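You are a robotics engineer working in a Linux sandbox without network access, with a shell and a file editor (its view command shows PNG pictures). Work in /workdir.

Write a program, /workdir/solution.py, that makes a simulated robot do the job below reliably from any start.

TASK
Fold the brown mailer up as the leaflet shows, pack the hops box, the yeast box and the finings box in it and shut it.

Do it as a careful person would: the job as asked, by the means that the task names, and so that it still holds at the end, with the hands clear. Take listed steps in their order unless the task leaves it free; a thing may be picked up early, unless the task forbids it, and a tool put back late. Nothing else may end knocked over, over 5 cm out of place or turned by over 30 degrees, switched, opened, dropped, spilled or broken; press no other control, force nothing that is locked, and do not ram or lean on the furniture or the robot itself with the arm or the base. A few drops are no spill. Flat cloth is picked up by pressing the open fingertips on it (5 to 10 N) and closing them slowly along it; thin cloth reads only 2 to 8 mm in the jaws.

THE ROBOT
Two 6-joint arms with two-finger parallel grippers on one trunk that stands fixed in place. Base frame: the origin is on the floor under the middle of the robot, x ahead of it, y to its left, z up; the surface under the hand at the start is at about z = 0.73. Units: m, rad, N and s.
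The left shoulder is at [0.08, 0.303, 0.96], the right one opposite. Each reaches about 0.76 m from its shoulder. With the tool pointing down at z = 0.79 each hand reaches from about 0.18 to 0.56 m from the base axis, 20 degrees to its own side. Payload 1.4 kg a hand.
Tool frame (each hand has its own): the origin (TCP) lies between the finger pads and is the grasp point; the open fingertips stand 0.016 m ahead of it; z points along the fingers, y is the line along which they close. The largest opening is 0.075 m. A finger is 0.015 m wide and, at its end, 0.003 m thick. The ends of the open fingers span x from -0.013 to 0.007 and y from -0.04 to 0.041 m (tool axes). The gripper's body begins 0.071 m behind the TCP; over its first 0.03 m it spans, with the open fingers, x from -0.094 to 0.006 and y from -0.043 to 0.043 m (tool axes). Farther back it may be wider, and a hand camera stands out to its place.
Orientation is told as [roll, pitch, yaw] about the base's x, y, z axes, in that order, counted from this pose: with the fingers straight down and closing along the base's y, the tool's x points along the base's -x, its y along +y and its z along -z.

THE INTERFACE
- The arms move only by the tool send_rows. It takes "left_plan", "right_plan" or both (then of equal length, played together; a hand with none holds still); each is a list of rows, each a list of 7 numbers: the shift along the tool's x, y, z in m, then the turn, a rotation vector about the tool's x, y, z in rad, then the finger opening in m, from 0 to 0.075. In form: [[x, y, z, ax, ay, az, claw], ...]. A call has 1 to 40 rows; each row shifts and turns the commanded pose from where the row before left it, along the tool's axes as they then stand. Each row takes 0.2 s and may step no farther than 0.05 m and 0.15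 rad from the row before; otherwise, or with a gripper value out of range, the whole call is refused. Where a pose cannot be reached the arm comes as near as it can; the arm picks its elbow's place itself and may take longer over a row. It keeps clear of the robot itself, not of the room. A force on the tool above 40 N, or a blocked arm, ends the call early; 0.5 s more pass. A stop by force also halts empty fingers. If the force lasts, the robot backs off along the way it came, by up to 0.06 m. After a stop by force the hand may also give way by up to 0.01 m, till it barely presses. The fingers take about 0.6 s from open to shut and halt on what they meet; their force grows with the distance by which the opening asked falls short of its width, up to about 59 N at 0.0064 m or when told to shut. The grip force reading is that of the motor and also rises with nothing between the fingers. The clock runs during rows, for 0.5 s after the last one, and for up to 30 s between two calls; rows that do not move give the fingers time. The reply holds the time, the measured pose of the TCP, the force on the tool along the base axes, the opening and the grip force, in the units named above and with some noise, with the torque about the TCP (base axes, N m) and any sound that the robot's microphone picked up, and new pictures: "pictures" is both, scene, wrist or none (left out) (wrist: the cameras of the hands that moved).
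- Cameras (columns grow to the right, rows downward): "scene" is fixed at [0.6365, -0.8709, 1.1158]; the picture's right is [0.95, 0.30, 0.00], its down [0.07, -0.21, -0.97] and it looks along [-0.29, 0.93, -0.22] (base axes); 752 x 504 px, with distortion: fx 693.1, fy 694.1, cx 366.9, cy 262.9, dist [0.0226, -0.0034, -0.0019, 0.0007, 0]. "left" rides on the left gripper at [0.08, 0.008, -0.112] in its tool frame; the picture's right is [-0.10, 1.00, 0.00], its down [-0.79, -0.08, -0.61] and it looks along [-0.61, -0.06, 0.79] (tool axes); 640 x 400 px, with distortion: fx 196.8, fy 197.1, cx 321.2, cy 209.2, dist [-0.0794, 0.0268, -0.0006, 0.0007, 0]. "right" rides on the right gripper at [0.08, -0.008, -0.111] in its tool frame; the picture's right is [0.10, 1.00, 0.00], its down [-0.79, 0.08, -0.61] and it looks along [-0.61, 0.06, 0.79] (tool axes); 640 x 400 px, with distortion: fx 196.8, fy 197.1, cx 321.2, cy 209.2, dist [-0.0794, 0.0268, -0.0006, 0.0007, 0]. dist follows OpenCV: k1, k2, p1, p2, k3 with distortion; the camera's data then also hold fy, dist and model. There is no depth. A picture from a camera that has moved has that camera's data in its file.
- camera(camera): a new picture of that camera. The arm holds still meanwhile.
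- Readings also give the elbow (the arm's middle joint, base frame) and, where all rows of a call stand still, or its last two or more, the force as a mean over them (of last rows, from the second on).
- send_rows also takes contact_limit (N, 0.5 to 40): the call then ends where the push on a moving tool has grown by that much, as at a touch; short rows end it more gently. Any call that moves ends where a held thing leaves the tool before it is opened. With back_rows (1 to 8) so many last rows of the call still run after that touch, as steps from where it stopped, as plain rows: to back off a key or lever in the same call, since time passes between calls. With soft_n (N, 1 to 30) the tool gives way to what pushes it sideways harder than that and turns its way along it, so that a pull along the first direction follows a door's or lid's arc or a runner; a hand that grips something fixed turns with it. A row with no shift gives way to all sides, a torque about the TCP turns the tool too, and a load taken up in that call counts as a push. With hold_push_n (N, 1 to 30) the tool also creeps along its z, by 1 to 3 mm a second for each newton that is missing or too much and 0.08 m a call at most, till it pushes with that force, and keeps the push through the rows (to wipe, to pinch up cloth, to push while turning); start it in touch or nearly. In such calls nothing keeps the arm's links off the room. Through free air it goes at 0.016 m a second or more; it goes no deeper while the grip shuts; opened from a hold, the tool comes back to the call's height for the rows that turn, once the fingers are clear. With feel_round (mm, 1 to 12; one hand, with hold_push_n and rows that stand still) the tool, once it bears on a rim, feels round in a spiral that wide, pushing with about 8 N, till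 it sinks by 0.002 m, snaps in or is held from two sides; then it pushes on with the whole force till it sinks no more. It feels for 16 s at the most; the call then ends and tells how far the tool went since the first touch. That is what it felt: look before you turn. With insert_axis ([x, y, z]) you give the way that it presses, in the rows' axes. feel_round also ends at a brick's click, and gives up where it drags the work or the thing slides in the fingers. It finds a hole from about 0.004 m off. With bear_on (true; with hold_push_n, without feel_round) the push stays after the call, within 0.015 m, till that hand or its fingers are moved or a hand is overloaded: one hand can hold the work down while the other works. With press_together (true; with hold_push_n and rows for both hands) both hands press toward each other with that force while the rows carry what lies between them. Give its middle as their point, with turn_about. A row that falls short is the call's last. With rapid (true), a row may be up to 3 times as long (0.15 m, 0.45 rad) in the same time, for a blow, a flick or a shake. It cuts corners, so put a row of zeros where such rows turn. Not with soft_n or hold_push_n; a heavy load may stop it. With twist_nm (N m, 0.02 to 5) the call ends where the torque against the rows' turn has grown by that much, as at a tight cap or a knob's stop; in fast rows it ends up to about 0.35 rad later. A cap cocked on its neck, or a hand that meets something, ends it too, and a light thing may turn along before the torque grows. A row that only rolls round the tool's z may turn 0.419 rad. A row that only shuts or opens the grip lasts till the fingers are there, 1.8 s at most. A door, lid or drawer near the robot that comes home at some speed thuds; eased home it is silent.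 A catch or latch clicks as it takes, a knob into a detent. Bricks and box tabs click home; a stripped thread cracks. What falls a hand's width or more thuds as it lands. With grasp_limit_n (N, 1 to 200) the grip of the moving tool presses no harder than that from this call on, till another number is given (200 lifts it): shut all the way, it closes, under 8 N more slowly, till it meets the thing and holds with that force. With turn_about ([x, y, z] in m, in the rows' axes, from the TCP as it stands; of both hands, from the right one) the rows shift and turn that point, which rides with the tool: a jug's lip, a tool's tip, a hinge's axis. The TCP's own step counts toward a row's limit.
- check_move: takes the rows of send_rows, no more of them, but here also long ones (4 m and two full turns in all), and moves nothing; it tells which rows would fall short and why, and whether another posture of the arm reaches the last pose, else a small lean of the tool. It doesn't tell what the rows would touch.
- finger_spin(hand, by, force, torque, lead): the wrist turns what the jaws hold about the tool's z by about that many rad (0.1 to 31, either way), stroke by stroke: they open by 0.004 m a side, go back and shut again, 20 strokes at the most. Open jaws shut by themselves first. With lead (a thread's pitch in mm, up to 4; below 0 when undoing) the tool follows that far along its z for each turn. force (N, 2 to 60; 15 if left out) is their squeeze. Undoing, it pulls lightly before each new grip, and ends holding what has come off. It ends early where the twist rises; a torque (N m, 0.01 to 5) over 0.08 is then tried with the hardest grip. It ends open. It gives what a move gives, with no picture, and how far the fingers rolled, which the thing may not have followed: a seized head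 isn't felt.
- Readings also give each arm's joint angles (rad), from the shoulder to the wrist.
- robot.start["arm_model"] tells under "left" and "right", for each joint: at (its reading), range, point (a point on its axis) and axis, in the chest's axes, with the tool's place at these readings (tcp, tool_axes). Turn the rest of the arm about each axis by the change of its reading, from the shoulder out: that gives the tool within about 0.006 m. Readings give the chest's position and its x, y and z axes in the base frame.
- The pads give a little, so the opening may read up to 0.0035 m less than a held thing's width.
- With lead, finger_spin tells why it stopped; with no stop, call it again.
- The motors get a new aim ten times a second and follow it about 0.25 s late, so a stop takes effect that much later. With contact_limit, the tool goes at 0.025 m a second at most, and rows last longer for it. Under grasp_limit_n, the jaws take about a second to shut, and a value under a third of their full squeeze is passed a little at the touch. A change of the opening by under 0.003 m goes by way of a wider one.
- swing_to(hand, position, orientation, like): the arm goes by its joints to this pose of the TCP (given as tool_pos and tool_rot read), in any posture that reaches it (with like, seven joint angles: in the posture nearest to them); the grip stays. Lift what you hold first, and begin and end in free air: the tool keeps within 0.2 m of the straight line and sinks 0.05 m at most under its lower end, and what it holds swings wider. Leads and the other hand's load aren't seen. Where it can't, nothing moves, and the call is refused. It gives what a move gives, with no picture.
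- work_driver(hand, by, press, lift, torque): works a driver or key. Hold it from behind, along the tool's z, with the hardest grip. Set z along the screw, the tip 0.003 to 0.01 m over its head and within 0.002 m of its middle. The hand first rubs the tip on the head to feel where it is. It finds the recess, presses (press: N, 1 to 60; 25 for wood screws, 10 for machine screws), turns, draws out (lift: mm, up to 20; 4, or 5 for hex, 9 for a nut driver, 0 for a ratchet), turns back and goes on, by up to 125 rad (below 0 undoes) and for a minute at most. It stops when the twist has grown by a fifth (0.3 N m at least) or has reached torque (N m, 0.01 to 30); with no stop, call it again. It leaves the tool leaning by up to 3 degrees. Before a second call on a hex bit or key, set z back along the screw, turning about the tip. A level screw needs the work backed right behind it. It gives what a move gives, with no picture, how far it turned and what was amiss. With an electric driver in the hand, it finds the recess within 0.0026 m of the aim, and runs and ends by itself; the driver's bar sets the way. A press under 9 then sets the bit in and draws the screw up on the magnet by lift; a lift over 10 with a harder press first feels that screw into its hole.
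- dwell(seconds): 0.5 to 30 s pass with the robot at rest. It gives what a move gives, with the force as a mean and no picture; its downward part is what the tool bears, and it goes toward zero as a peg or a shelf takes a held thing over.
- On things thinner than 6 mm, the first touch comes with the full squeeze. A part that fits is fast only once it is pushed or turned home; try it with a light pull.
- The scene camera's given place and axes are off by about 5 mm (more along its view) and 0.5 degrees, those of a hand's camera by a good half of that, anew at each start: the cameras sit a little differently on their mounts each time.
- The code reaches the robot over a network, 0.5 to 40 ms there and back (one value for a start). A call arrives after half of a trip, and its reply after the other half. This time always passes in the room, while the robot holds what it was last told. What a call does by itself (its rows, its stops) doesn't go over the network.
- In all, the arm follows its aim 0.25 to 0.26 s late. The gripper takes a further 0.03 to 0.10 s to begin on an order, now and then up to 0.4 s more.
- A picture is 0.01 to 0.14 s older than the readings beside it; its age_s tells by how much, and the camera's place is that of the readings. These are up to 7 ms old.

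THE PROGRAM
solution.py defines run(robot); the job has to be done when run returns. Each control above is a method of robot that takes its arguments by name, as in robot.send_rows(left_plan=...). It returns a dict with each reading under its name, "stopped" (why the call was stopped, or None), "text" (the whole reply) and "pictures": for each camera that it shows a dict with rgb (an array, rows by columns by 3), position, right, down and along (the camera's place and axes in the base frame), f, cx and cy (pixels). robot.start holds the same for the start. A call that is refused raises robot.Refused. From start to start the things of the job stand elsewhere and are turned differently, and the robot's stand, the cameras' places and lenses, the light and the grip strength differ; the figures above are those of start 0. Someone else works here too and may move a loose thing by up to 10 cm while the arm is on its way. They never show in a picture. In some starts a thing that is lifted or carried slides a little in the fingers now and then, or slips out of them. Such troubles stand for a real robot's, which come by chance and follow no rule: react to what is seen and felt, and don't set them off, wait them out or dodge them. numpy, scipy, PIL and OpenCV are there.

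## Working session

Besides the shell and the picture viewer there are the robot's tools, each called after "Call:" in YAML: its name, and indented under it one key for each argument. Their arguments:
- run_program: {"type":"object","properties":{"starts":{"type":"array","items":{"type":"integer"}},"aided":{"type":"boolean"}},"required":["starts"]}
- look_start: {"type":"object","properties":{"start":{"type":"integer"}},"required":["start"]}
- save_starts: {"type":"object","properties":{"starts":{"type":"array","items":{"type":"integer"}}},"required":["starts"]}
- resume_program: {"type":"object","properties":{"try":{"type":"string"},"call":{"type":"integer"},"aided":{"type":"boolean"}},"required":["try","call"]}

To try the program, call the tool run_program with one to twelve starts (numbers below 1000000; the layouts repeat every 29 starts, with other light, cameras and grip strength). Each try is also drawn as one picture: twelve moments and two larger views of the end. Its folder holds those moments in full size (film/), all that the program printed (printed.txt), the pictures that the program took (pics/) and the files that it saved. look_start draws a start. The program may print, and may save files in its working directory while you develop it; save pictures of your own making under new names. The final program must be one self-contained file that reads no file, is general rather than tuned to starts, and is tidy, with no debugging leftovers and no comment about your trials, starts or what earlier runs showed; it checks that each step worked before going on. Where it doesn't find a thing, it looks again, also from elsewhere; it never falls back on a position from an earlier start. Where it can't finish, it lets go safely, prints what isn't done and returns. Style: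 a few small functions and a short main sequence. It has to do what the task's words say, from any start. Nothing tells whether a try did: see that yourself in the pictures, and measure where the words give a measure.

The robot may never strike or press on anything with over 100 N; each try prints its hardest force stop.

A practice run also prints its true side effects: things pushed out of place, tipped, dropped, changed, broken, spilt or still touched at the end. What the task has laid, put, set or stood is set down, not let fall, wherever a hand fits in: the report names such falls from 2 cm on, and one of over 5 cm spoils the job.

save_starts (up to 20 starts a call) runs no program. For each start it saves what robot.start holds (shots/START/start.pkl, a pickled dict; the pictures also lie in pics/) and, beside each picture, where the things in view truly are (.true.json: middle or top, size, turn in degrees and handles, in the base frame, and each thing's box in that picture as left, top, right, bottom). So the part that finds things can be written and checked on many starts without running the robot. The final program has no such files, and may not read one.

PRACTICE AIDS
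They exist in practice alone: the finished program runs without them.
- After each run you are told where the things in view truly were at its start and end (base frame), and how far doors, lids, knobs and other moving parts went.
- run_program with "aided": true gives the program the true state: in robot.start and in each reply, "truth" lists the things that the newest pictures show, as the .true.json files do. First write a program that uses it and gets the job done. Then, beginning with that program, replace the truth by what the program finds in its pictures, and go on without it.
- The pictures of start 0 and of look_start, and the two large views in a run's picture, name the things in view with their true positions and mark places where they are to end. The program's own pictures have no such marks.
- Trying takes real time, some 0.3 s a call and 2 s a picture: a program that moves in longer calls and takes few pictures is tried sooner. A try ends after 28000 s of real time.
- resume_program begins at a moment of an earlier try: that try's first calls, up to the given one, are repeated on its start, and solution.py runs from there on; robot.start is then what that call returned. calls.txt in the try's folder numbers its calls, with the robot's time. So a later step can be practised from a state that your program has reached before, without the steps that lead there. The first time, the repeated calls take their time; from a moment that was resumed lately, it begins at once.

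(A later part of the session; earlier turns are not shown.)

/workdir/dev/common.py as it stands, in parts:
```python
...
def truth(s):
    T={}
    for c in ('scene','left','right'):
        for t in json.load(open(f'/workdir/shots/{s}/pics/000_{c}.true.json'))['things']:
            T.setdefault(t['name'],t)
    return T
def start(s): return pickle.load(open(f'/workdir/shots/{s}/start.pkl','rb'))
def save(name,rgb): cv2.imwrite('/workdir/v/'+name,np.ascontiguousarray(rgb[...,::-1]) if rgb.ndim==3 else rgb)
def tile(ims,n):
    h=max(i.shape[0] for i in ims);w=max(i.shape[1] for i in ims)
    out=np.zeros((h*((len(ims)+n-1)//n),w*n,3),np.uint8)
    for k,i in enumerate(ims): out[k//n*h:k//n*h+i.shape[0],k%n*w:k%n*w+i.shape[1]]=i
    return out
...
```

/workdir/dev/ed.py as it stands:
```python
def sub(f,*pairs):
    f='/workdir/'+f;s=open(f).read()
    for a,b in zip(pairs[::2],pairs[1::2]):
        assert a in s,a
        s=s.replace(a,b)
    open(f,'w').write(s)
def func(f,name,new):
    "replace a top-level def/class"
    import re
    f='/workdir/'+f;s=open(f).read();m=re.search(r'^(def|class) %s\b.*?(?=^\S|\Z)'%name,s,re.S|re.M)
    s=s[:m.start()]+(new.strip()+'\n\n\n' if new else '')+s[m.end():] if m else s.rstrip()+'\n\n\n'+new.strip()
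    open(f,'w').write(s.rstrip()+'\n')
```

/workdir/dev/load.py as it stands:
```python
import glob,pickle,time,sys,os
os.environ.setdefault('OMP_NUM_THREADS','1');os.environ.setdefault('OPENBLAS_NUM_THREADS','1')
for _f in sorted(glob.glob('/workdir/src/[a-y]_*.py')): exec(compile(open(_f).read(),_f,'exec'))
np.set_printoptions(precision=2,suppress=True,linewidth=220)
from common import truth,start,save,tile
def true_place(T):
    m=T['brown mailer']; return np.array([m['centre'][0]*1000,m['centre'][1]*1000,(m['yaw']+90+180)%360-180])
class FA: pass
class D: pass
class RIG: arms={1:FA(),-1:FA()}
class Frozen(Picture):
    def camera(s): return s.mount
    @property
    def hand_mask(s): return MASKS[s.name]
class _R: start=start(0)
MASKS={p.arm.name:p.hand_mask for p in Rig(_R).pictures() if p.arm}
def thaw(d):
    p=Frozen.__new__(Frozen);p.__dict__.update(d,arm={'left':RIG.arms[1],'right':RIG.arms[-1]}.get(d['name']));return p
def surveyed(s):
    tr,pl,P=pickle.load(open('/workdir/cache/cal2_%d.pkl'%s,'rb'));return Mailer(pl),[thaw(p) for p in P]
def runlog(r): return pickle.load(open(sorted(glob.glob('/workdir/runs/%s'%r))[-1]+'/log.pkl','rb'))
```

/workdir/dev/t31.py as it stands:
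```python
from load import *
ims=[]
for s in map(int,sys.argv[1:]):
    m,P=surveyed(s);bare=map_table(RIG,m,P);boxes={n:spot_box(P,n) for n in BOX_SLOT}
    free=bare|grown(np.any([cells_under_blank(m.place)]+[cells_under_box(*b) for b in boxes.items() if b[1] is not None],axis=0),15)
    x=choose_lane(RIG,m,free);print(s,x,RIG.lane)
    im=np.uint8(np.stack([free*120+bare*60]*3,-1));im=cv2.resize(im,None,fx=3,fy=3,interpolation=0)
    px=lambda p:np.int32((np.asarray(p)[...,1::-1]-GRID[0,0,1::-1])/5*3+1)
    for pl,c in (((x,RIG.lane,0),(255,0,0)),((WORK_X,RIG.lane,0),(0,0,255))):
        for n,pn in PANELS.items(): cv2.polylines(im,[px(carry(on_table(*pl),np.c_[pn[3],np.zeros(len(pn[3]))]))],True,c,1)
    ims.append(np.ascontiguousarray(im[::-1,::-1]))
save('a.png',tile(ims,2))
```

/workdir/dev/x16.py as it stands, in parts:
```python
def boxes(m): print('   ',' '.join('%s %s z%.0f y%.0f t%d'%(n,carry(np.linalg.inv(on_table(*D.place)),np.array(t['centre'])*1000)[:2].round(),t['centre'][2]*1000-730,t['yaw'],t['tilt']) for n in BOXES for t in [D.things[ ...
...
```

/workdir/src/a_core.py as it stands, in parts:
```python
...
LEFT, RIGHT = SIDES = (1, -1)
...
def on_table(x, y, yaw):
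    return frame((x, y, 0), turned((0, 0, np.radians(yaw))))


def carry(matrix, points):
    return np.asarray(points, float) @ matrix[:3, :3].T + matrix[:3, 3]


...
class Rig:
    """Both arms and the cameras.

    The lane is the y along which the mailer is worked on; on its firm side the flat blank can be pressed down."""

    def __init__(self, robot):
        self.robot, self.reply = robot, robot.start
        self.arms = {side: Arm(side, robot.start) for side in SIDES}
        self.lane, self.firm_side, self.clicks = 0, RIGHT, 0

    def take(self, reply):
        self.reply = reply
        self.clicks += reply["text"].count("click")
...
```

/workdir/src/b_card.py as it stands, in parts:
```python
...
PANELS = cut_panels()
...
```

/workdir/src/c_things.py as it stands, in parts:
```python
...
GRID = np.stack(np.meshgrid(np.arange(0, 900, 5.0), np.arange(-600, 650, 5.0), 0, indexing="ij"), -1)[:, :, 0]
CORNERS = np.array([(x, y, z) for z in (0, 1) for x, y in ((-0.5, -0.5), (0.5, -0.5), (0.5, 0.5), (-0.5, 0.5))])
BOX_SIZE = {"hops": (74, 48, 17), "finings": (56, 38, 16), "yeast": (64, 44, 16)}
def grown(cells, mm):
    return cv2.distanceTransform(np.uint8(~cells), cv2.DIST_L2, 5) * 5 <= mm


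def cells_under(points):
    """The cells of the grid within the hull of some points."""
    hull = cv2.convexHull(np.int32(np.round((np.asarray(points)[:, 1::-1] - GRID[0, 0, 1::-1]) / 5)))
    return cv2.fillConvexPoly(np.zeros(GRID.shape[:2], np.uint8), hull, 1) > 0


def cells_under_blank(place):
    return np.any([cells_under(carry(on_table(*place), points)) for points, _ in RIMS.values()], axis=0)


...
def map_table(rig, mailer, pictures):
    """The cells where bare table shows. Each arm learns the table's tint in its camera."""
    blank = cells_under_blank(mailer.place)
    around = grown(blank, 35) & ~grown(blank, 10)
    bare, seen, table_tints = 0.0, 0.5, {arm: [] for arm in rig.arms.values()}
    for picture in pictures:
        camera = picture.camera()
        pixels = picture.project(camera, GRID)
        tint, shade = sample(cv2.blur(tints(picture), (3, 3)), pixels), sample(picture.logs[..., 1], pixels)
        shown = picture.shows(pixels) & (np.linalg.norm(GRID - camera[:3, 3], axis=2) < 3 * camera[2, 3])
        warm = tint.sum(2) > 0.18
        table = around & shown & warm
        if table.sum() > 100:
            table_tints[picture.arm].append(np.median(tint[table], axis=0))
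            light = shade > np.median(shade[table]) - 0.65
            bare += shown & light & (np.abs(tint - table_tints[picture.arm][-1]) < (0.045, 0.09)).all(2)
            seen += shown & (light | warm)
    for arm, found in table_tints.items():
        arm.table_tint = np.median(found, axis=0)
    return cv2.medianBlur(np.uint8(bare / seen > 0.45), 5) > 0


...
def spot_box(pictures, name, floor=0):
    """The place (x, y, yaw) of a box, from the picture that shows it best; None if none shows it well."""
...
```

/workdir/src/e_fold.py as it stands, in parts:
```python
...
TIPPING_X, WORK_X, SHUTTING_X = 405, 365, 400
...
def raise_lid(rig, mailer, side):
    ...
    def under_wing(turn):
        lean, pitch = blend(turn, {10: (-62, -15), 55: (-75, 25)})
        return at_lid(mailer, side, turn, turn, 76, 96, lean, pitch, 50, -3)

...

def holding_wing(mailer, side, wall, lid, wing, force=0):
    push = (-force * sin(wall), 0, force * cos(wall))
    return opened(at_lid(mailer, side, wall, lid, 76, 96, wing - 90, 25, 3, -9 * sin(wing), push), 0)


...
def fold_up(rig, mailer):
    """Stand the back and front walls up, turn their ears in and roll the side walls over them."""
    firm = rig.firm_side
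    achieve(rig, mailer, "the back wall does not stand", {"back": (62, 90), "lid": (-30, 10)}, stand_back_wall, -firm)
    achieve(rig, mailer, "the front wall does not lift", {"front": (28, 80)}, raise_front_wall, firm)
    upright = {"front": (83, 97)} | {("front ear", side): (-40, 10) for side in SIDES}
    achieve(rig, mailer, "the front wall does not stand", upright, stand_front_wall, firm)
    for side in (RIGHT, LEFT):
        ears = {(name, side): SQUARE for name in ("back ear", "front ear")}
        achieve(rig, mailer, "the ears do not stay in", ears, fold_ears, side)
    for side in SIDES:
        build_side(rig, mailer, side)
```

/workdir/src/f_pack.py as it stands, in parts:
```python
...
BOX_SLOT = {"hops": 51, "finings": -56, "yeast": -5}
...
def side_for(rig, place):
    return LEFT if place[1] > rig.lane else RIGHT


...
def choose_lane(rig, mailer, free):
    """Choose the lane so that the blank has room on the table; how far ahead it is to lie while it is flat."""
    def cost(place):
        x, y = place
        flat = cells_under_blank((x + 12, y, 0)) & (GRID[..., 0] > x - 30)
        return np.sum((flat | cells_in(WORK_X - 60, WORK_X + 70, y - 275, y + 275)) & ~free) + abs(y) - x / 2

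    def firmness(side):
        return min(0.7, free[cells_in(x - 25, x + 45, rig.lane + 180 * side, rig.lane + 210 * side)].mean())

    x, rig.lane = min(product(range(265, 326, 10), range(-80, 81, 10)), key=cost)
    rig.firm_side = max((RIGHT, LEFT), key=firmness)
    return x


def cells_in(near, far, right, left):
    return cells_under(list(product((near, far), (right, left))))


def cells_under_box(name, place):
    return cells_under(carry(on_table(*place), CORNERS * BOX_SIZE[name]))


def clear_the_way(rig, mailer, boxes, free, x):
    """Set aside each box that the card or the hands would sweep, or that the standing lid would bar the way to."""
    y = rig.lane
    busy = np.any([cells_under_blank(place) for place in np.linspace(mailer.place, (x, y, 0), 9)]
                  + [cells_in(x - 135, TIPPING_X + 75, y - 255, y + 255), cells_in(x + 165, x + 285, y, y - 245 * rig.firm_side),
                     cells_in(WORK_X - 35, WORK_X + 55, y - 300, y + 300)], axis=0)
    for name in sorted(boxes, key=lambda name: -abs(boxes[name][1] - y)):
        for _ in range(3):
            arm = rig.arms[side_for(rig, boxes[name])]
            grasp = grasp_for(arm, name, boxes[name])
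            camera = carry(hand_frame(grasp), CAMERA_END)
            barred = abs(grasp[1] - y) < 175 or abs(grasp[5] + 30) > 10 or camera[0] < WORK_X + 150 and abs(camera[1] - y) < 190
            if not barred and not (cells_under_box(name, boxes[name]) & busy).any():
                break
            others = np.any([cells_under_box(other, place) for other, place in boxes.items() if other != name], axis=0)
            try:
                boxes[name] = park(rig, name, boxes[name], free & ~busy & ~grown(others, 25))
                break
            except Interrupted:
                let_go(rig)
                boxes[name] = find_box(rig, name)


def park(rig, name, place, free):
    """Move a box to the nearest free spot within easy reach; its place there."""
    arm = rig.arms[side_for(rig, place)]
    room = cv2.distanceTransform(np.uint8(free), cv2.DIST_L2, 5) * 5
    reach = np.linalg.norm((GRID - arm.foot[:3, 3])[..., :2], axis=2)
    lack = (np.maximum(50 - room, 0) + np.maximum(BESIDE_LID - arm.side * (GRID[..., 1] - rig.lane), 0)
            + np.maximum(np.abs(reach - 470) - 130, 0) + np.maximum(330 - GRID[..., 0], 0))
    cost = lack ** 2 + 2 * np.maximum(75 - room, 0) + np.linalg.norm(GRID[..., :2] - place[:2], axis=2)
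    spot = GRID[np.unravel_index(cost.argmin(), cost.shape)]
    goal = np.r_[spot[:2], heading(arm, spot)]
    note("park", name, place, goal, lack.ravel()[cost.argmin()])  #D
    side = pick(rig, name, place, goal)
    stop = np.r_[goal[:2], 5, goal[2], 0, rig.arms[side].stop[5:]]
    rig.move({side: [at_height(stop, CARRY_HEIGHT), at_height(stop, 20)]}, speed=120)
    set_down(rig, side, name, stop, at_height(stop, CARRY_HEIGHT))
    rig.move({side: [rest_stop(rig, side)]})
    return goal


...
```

```bash
cd /workdir/dev && python - <<'E'
from ed import *
sub('src/c_things.py','''            light = shade > np.median(shade[table]) - 0.65
            bare += shown & light & (np.abs(tint - table_tints[picture.arm][-1]) < (0.045, 0.09)).all(2)
            seen += shown & (light | warm)
''','''            off, light = tint - table_tints[picture.arm][-1], shade - np.median(shade[table])
            glaring = (light > 0.1) & (off < (0.045, 0.09)).all(2) & (tint.sum(2) > 0.3 * table_tints[picture.arm][-1].sum())
            bare += shown & (light > -0.65) & ((np.abs(off) < (0.045, 0.09)).all(2) | glaring)
            seen += shown & ((light > -0.65) | warm)
''')
sub('src/a_core.py','''    """Both arms and the cameras.

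    The lane is the y along which the mailer is worked on; on its firm side the flat blank can be pressed down."""
''','''    """Both arms and the cameras. The lane is the y along which the mailer is worked on."""
''','self.lane, self.firm_side, self.clicks = 0, RIGHT, 0','self.lane, self.clicks = 0, 0')
sub('src/f_pack.py','''    def firmness(side):
        return min(0.7, free[cells_in(x - 25, x + 45, rig.lane + 180 * side, rig.lane + 210 * side)].mean())

''','','''    rig.firm_side = max((RIGHT, LEFT), key=firmness)
''','','cells_in(x + 165, x + 285, y, y - 245 * rig.firm_side)','cells_in(x + 165, x + 285, y, y + 245)')
sub('src/e_fold.py','''    firm = rig.firm_side
''','''    nearer = LEFT if rig.lane > 20 else RIGHT
''','stand_back_wall, -firm','stand_back_wall, LEFT','raise_front_wall, firm','raise_front_wall, nearer','stand_front_wall, firm','stand_front_wall, nearer',
'{10: (-62, -15), 55: (-75, 25)}','{10: (-62, -15), 55: (-75, wing_pitch(mailer, side))}',
'''def holding_wing(mailer''','''def wing_pitch(mailer, side):
    """The pitch of a hand on the wing at which its wrist can roll far enough to fold the back wall over."""
    return 25 + 0.16 * max(side * mailer.place[1], 0)


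def holding_wing(mailer''','wing - 90, 25, 3,','wing - 90, wing_pitch(mailer, side), 3,')
E
sed -i 's/tile(ims,2)/tile(ims,4)/;s/fx=3,fy=3/fx=2,fy=2/;s#/5\*3+1#/5*2+1#' t31.py; python t31.py 0 1 2 3 4 5 6 7 8 9 10 11 12 14 17 21
```

```text
0 305 80
1 325 0
2 325 -20
3 285 0
4 325 0
5 305 0
6 325 0
7 285 0
8 325 0
9 325 0
10 295 0
11 325 0
12 285 0
14 325 -30
17 325 0
21 295 0
```

View /workdir/v/a.png

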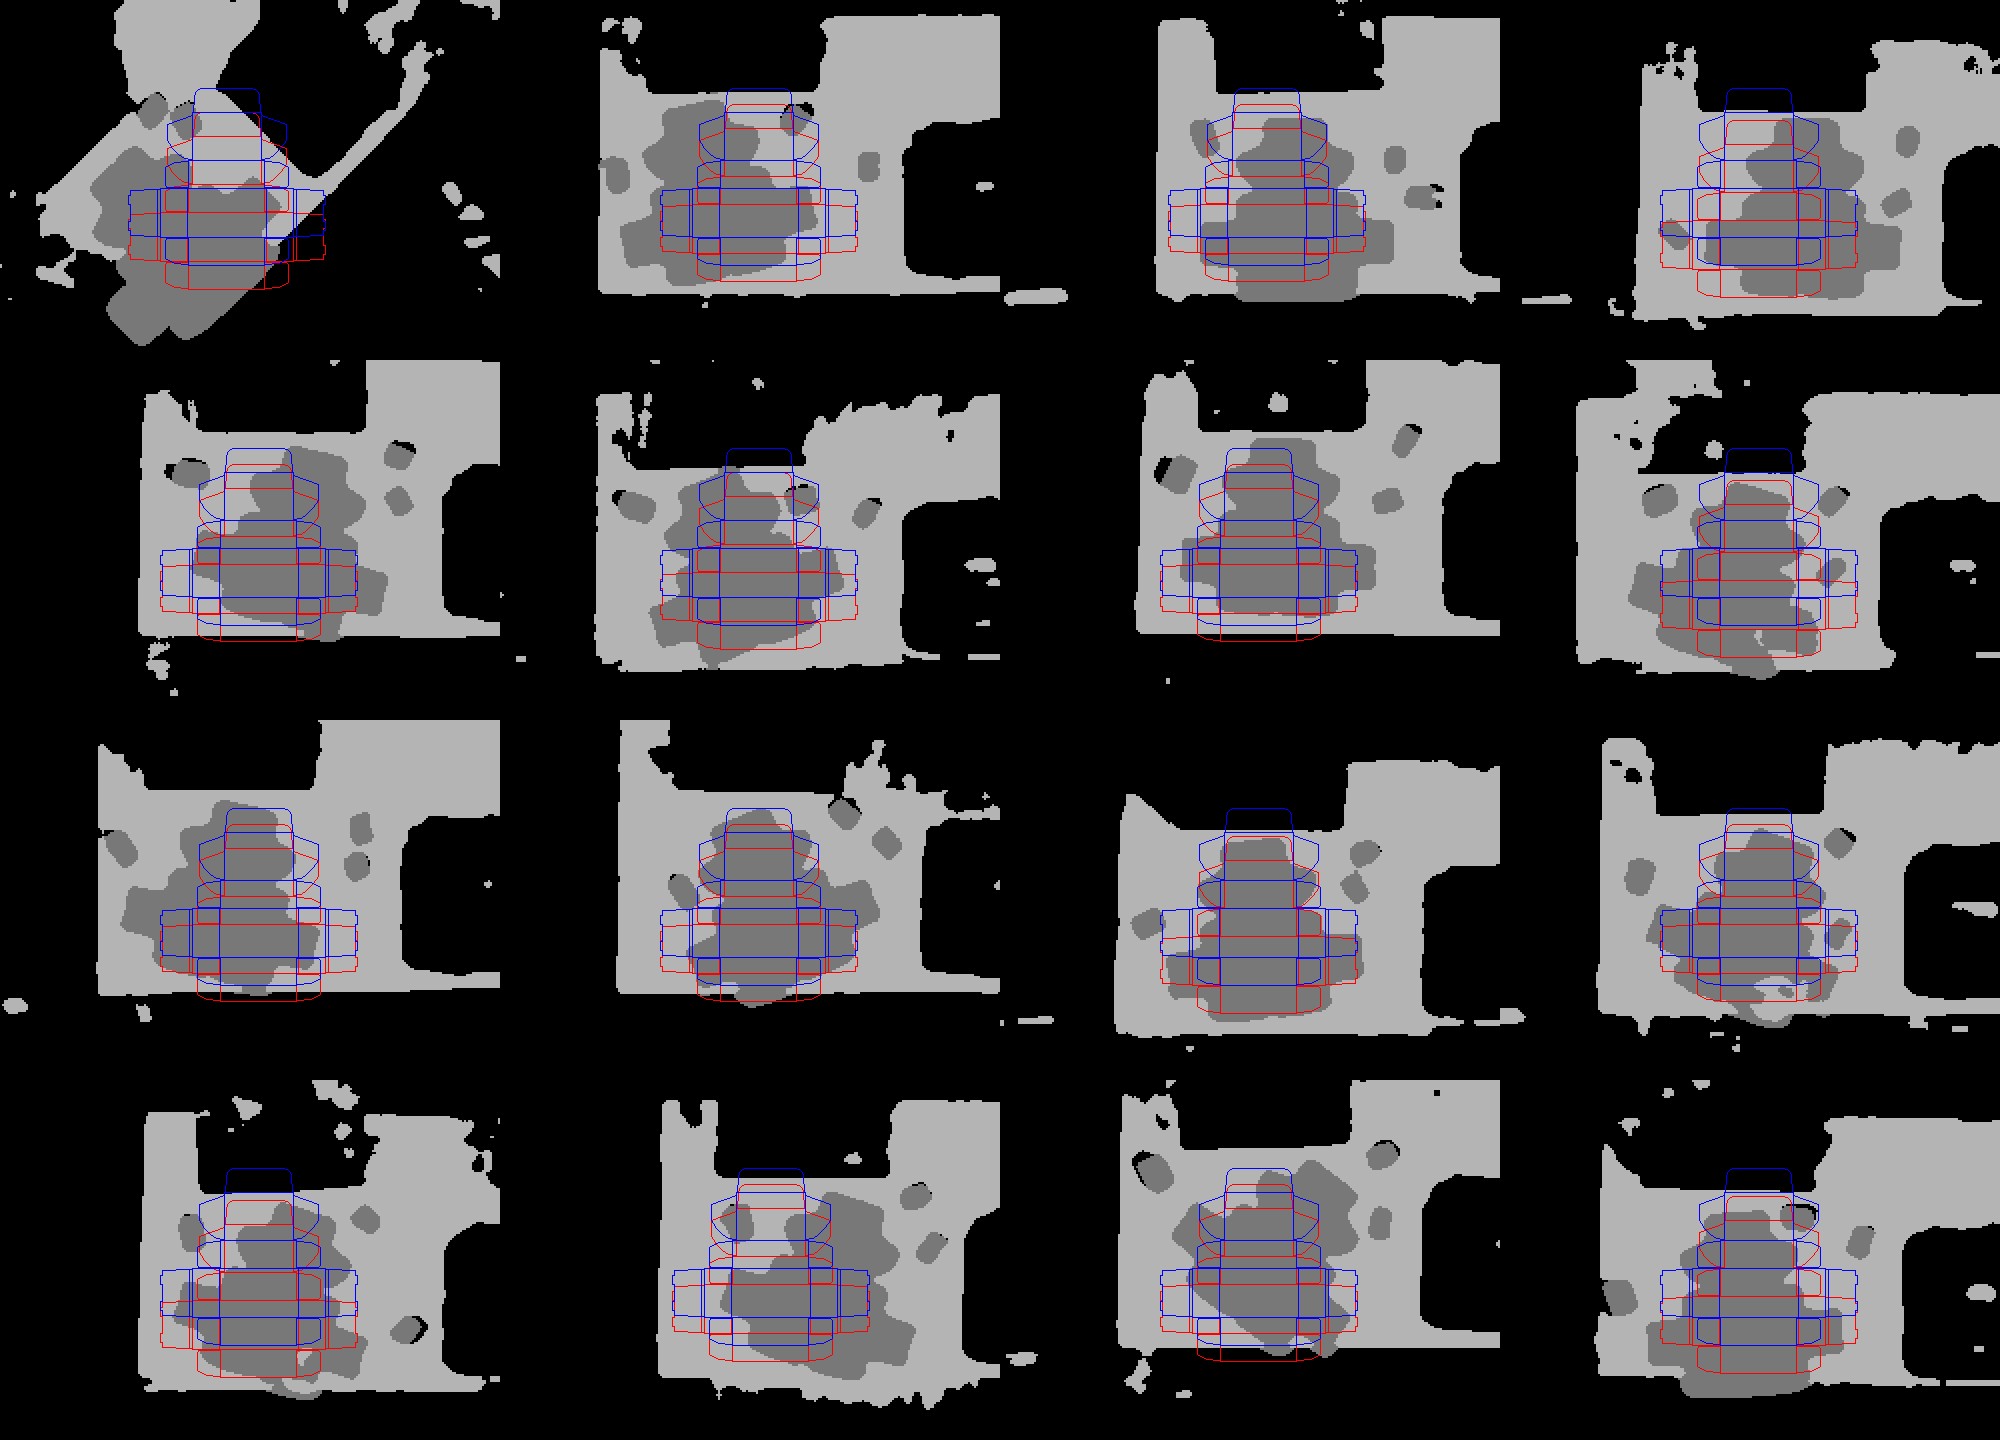

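```bash
cd /workdir/dev && grep -h "park\|lane" ../runs/073_start7/notes.txt; python - <<'E'
from ed import *
func('src/f_pack.py','choose_lane','''
def choose_lane(rig, mailer, free):
    """Choose the lane so that the blank and the hands have room; how far ahead the blank is to lie while it is flat."""
    def cost(place):
        x, y = place
        flat = cells_under_blank((x + 12, y, 0)) & (GRID[..., 0] > x - 30)
        flaps, hands = (cells_in(WORK_X - 60, WORK_X + 70, y - span, y + span) for span in (275, 340))
        return np.sum((flat | flaps) & ~free | hands & clutter) + abs(y) - x / 2

    parts = cv2.connectedComponents(np.uint8(free))[1]
    clutter = cells_under(GRID[parts == parts[cells_under_blank(mailer.place)].max()]) & ~free
    x, rig.lane = min(product(range(265, 326, 10), range(-80, 81, 10)), key=cost)
    return x
''')
E
cat > t31.py <<'E'
import load
from load import *
class R: start=start(0)
ims=[]
load.note=lambda *a:print('   ',*[x.round() if isinstance(x,np.ndarray) else x for x in a])
load.pick=lambda rig,n,p,g=None:side_for(rig,p)
load.set_down=lambda *a:0
for s in map(int,sys.argv[1:]):
    m,P=surveyed(s);bare=map_table(RIG,m,P);boxes={n:spot_box(P,n) for n in BOX_SLOT}
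    for n in boxes:
        if boxes[n] is None:
            t=truth(s).get(n+' box');print('unseen',n)
            boxes[n]=np.r_[np.array(t['centre'][:2])*1000,t['yaw']] if t else np.array([600,300,0.])
    free=bare|grown(np.any([cells_under_blank(m.place)]+[cells_under_box(*b) for b in boxes.items() if b[1] is not None],axis=0),15)
    rig=Rig(R);rig.move=lambda *a,**k:0
    x=choose_lane(rig,m,free);print(s,x,rig.lane)
    old=dict(boxes);clear_the_way(rig,m,boxes,free,x)
    im=np.uint8(np.stack([free*120+bare*60]*3,-1));im=cv2.resize(im,None,fx=2,fy=2,interpolation=0)
    px=lambda p:np.int32((np.asarray(p)[...,1::-1]-GRID[0,0,1::-1])/5*2+1)
    for pl,c in (((x,rig.lane,0),(255,0,0)),):
        for n,pn in PANELS.items(): cv2.polylines(im,[px(carry(on_table(*pl),np.c_[pn[3],np.zeros(len(pn[3]))]))],True,c,1)
    for n,b in boxes.items():
        cv2.polylines(im,[px(carry(on_table(*b),CORNERS[:4]*BOX_SIZE[n]))],True,(0,255,0),2);cv2.line(im,px(old[n]),px(b),(255,255,0),1)
    ims.append(np.ascontiguousarray(im[::-1,::-1][40:-20,30:]))
save('a.png',tile(ims,4))
E
python t31.py 0 1 2 3 4 5 6 7 8 9 10 11 12 14 17 21
```

```text
16 lane 285 0
16 park hops [538 246 112] [485 320   3] 0.0
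24 park finings [ 536 -180  134] [ 650 -225    7] 0.0
32 park yeast [ 364 -177  132] [ 530 -265    4] 0.031005859375
unseen hops
0 305 80
    park hops [ 127.  484. -101.] [365. 465.  28.] 0.0
    park finings [614. 263. 144.] [540. 360.   7.] 18.015501022338867
    park yeast [586. 180.  29.] [475. 420.  16.] 18.031002044677734
1 325 0
    park yeast [ 476. -271.   -0.] [ 550. -280.    2.] 0.0
    park finings [588. -88. 139.] [ 655. -215.    8.] 1.040764008565361
2 325 -20
    park hops [545. 136.  18.] [655. 210.  -9.] 6.768227808680535
3 285 0
    park yeast [ 387. -339.  120.] [ 405. -375.  -12.] 0.0
    park hops [310. 207.  43.] [635. 215.  -8.] 0.0
4 325 0
    park finings [ 648. -344.   68.] [ 645. -305.   -0.] 0.0
    park hops [603. 164.  81.] [655. 260.  -4.] 15.0
5 305 0
    park hops [522. 302.  73.] [520. 300.   0.] 0.0
    park finings [ 508. -263.  153.] [ 535. -225.    9.] 0.0
    park yeast [ 537. -111.  102.] [ 655. -215.    8.] 1.040764008565361
6 325 0
    park finings [ 685. -363.  146.] [ 660. -355.   -5.] 2.515559965051807
    park yeast [ 539. -320.  104.] [ 535. -320.   -2.] 0.0
    park hops [602. 194. 153.] [575. 270.  -3.] 25.0155029296875
7 285 40
    park finings [ 536. -180.  134.] [ 530. -175.   15.] 0.0
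    park yeast [ 364. -177.  132.] [ 465. -260.    6.] 5.0
    park hops [538. 246. 112.] [540. 360.   7.] 0.0
8 325 0
9 325 0
    park hops [459. 186.  35.] [470. 305.   1.] 0.0
10 295 0
    park hops [382. 272. 119.] [470. 305.   1.] 0.0
    park yeast [ 472. -238.   38.] [ 470. -305.   -1.] 0.0
11 325 0
    park yeast [ 359. -193.  143.] [ 475. -310.   -1.] 0.0
12 285 0
    park hops [506. 166.   5.] [640. 220.  -8.] 0.0
14 325 -30
    park hops [532.  51.  14.] [655. 200. -10.] 8.344843352456223
17 325 0
    park finings [ 700. -305.  107.] [ 660. -305.   -0.] 0.020832971656091104
    park hops [657. 251.  25.] [660. 240.  -6.] 2.9925372672533967
21 295 0
    park yeast [ 486. -250.  -20.] [ 545. -215.   10.] 0.0
    park finings [544. -93.  84.] [ 655. -215.    8.] 1.040764008565361
```

View /workdir/v/a.png

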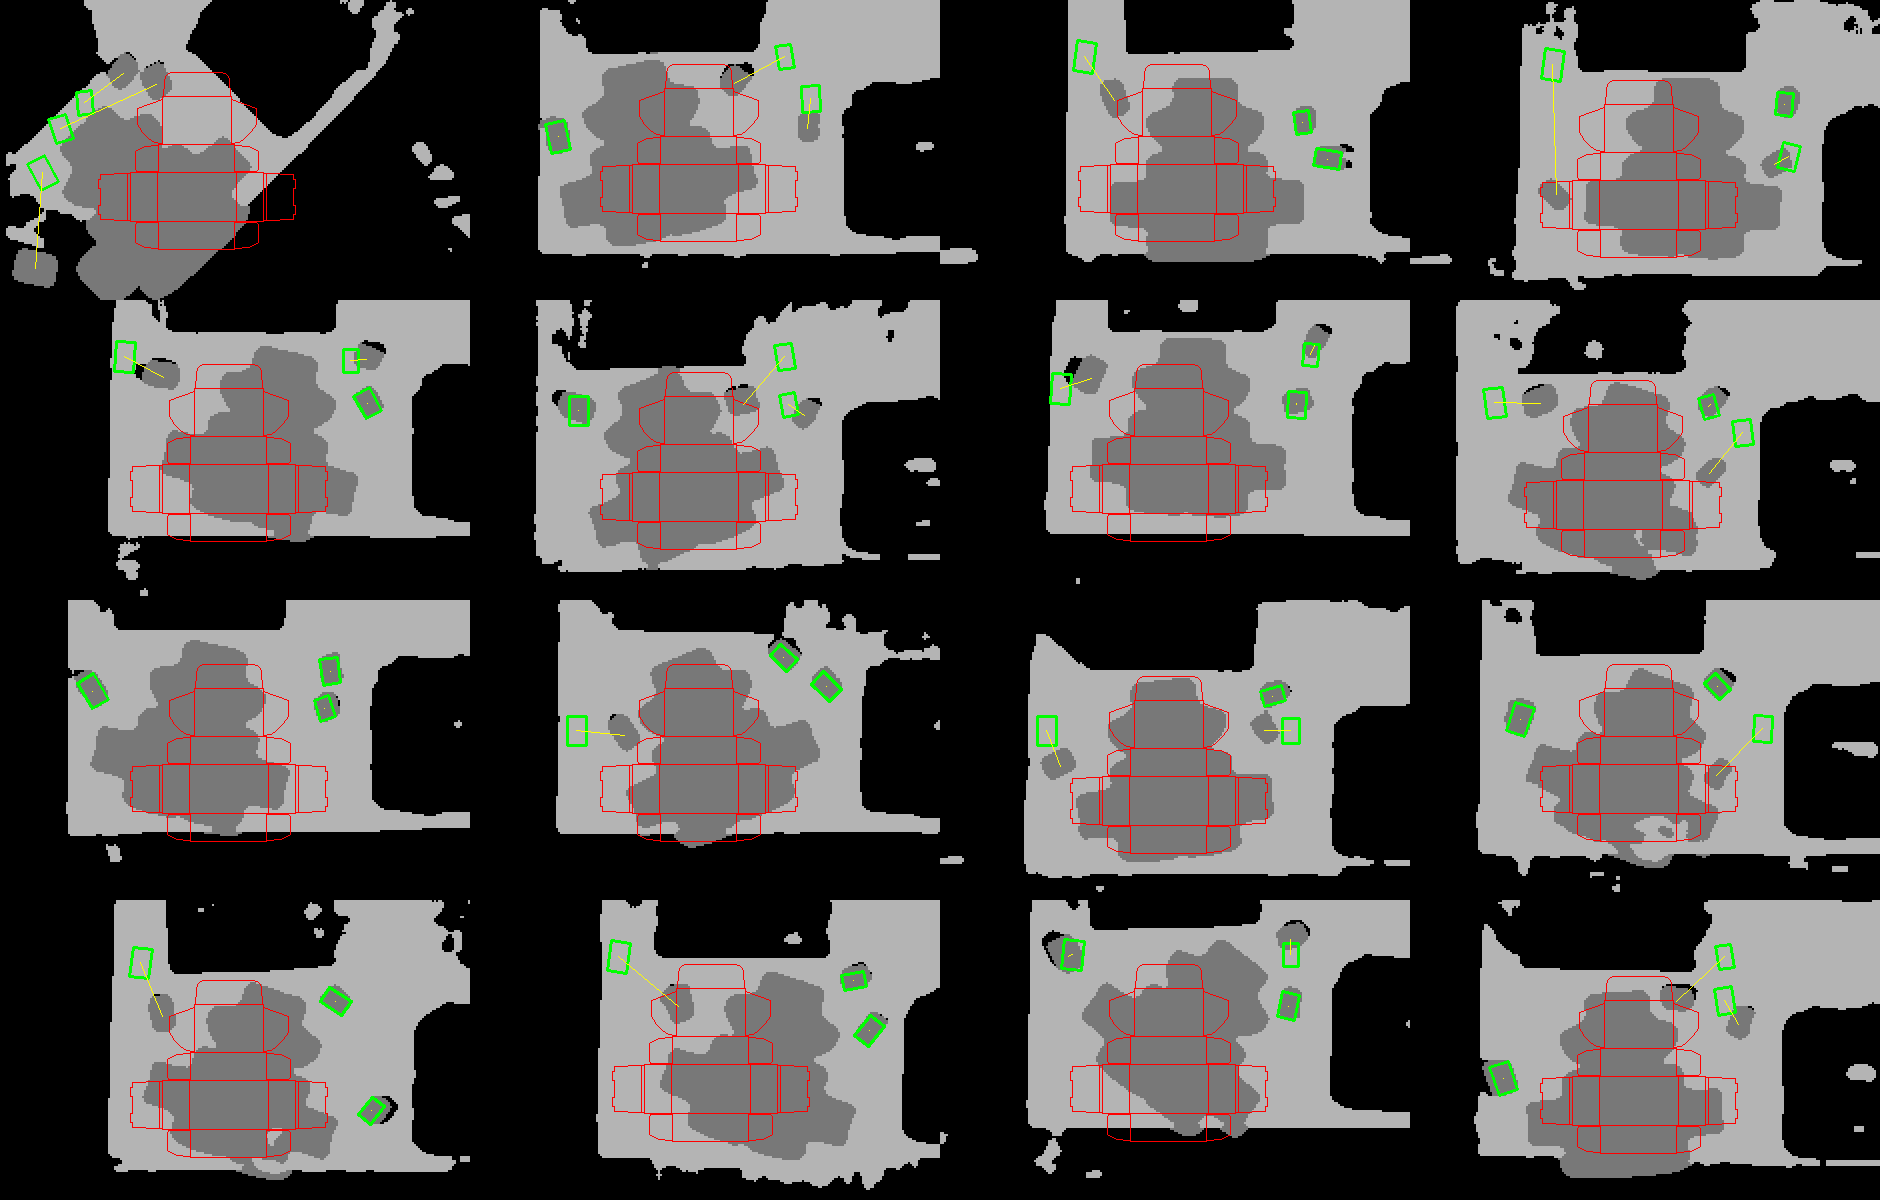

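```bash
cd /workdir/dev && python - <<'E'
from ed import *
sub('src/f_pack.py','free & ~busy & ~grown(others, 25))','~(grown(~free, 20) | busy | grown(others, 30)))','np.maximum(50 - room, 0)','np.maximum(42 - room, 0)','np.maximum(75 - room, 0)','np.maximum(60 - room, 0)')
E
python t31.py 0 1 2 3 4 5 6 7 8 9 10 11 12 14 17 21 | cut -c1-70
```

```text
unseen hops
0 305 80
    park hops [ 127.  484. -101.] [365. 450.  26.] 0.11031201285322823
    park finings [614. 263. 144.] [535. 350.   6.] 17.0155029296875
    park yeast [586. 180.  29.] [470. 415.  16.] 17.0155029296875
1 325 0
    park yeast [ 476. -271.   -0.] [ 535. -280.    2.] 0.0
    park finings [588. -88. 139.] [ 645. -215.    8.] 0.0
2 325 -20
    park hops [545. 136.  18.] [650. 195. -10.] 2.0
3 285 0
    park yeast [ 387. -339.  120.] [ 395. -360.  -10.] 0.0
    park hops [310. 207.  43.] [620. 220.  -8.] 0.0
4 325 0
    park finings [ 648. -344.   68.] [ 640. -280.    2.] 0.0
    park hops [603. 164.  81.] [660. 255.  -4.] 25.70063271893764
5 305 0
    park hops [522. 302.  73.] [510. 295.  -1.] 0.0
    park finings [ 508. -263.  153.] [ 525. -220.   10.] 0.0
    park yeast [ 537. -111.  102.] [ 645. -215.    8.] 0.0
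6 325 0
    park finings [ 685. -363.  146.] [ 660. -340.   -4.] 1.33185513491
    park yeast [ 539. -320.  104.] [ 540. -320.   -2.] 0.0
    park hops [602. 194. 153.] [555. 260.  -5.] 27.0
7 285 40
    park finings [ 536. -180.  134.] [ 520. -175.   15.] 2.0
    park yeast [ 364. -177.  132.] [ 455. -250.    7.] 7.0
    park hops [538. 246. 112.] [515. 345.   6.] 0.0
8 325 0
9 325 0
    park hops [459. 186.  35.] [460. 295.  -1.] 2.0
10 295 0
    park hops [382. 272. 119.] [460. 295.  -1.] 2.0
    park yeast [ 472. -238.   38.] [ 465. -300.    0.] 0.0
11 325 0
    park yeast [ 359. -193.  143.] [ 465. -300.    0.] 0.0
12 285 0
    park hops [506. 166.   5.] [620. 220.  -8.] 0.0
14 325 -30
    park hops [532.  51.  14.] [650. 185. -11.] 3.10315254538466
17 325 0
    park finings [ 700. -305.  107.] [ 660. -295.    0.] 0.02083297165
    park hops [657. 251.  25.] [655. 225.  -7.] 0.0
21 295 0
    park yeast [ 486. -250.  -20.] [ 525. -215.   10.] 1.0155029296875
    park finings [544. -93.  84.] [ 650. -220.    8.] 0.0
```

```bash
cd /workdir/dev && python - <<'E'
from ed import *
sub('src/f_pack.py','cost = lack ** 2 +','cost = 9 * lack ** 2 +')
E
python t31.py 0 7 9 10 | cut -c1-70; cd ..; ./mk x21; grep -h "park\|lane" runs/073_start0/notes.txt
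```

```text
unseen hops
0 305 80
    park hops [ 127.  484. -101.] [365. 450.  26.] 0.11031201285322823
    park finings [614. 263. 144.] [535. 350.   6.] 17.0155029296875
    park yeast [586. 180.  29.] [470. 415.  16.] 17.0155029296875
7 285 40
    park finings [ 536. -180.  134.] [ 520. -175.   15.] 2.0
    park yeast [ 364. -177.  132.] [ 595. -295.    1.] 0.0
    park hops [538. 246. 112.] [515. 345.   6.] 0.0
9 325 0
    park hops [459. 186.  35.] [515. 290.  -1.] 0.031002044677734375
10 295 0
    park hops [382. 272. 119.] [460. 295.  -1.] 2.0
    park yeast [ 472. -238.   38.] [ 465. -300.    0.] 0.0
21 lane 305 80
21 park hops [129 486  79] [365 465  28] 0.0
29 park yeast [586 180  29] [560 335   4] 18.015501022338867
```

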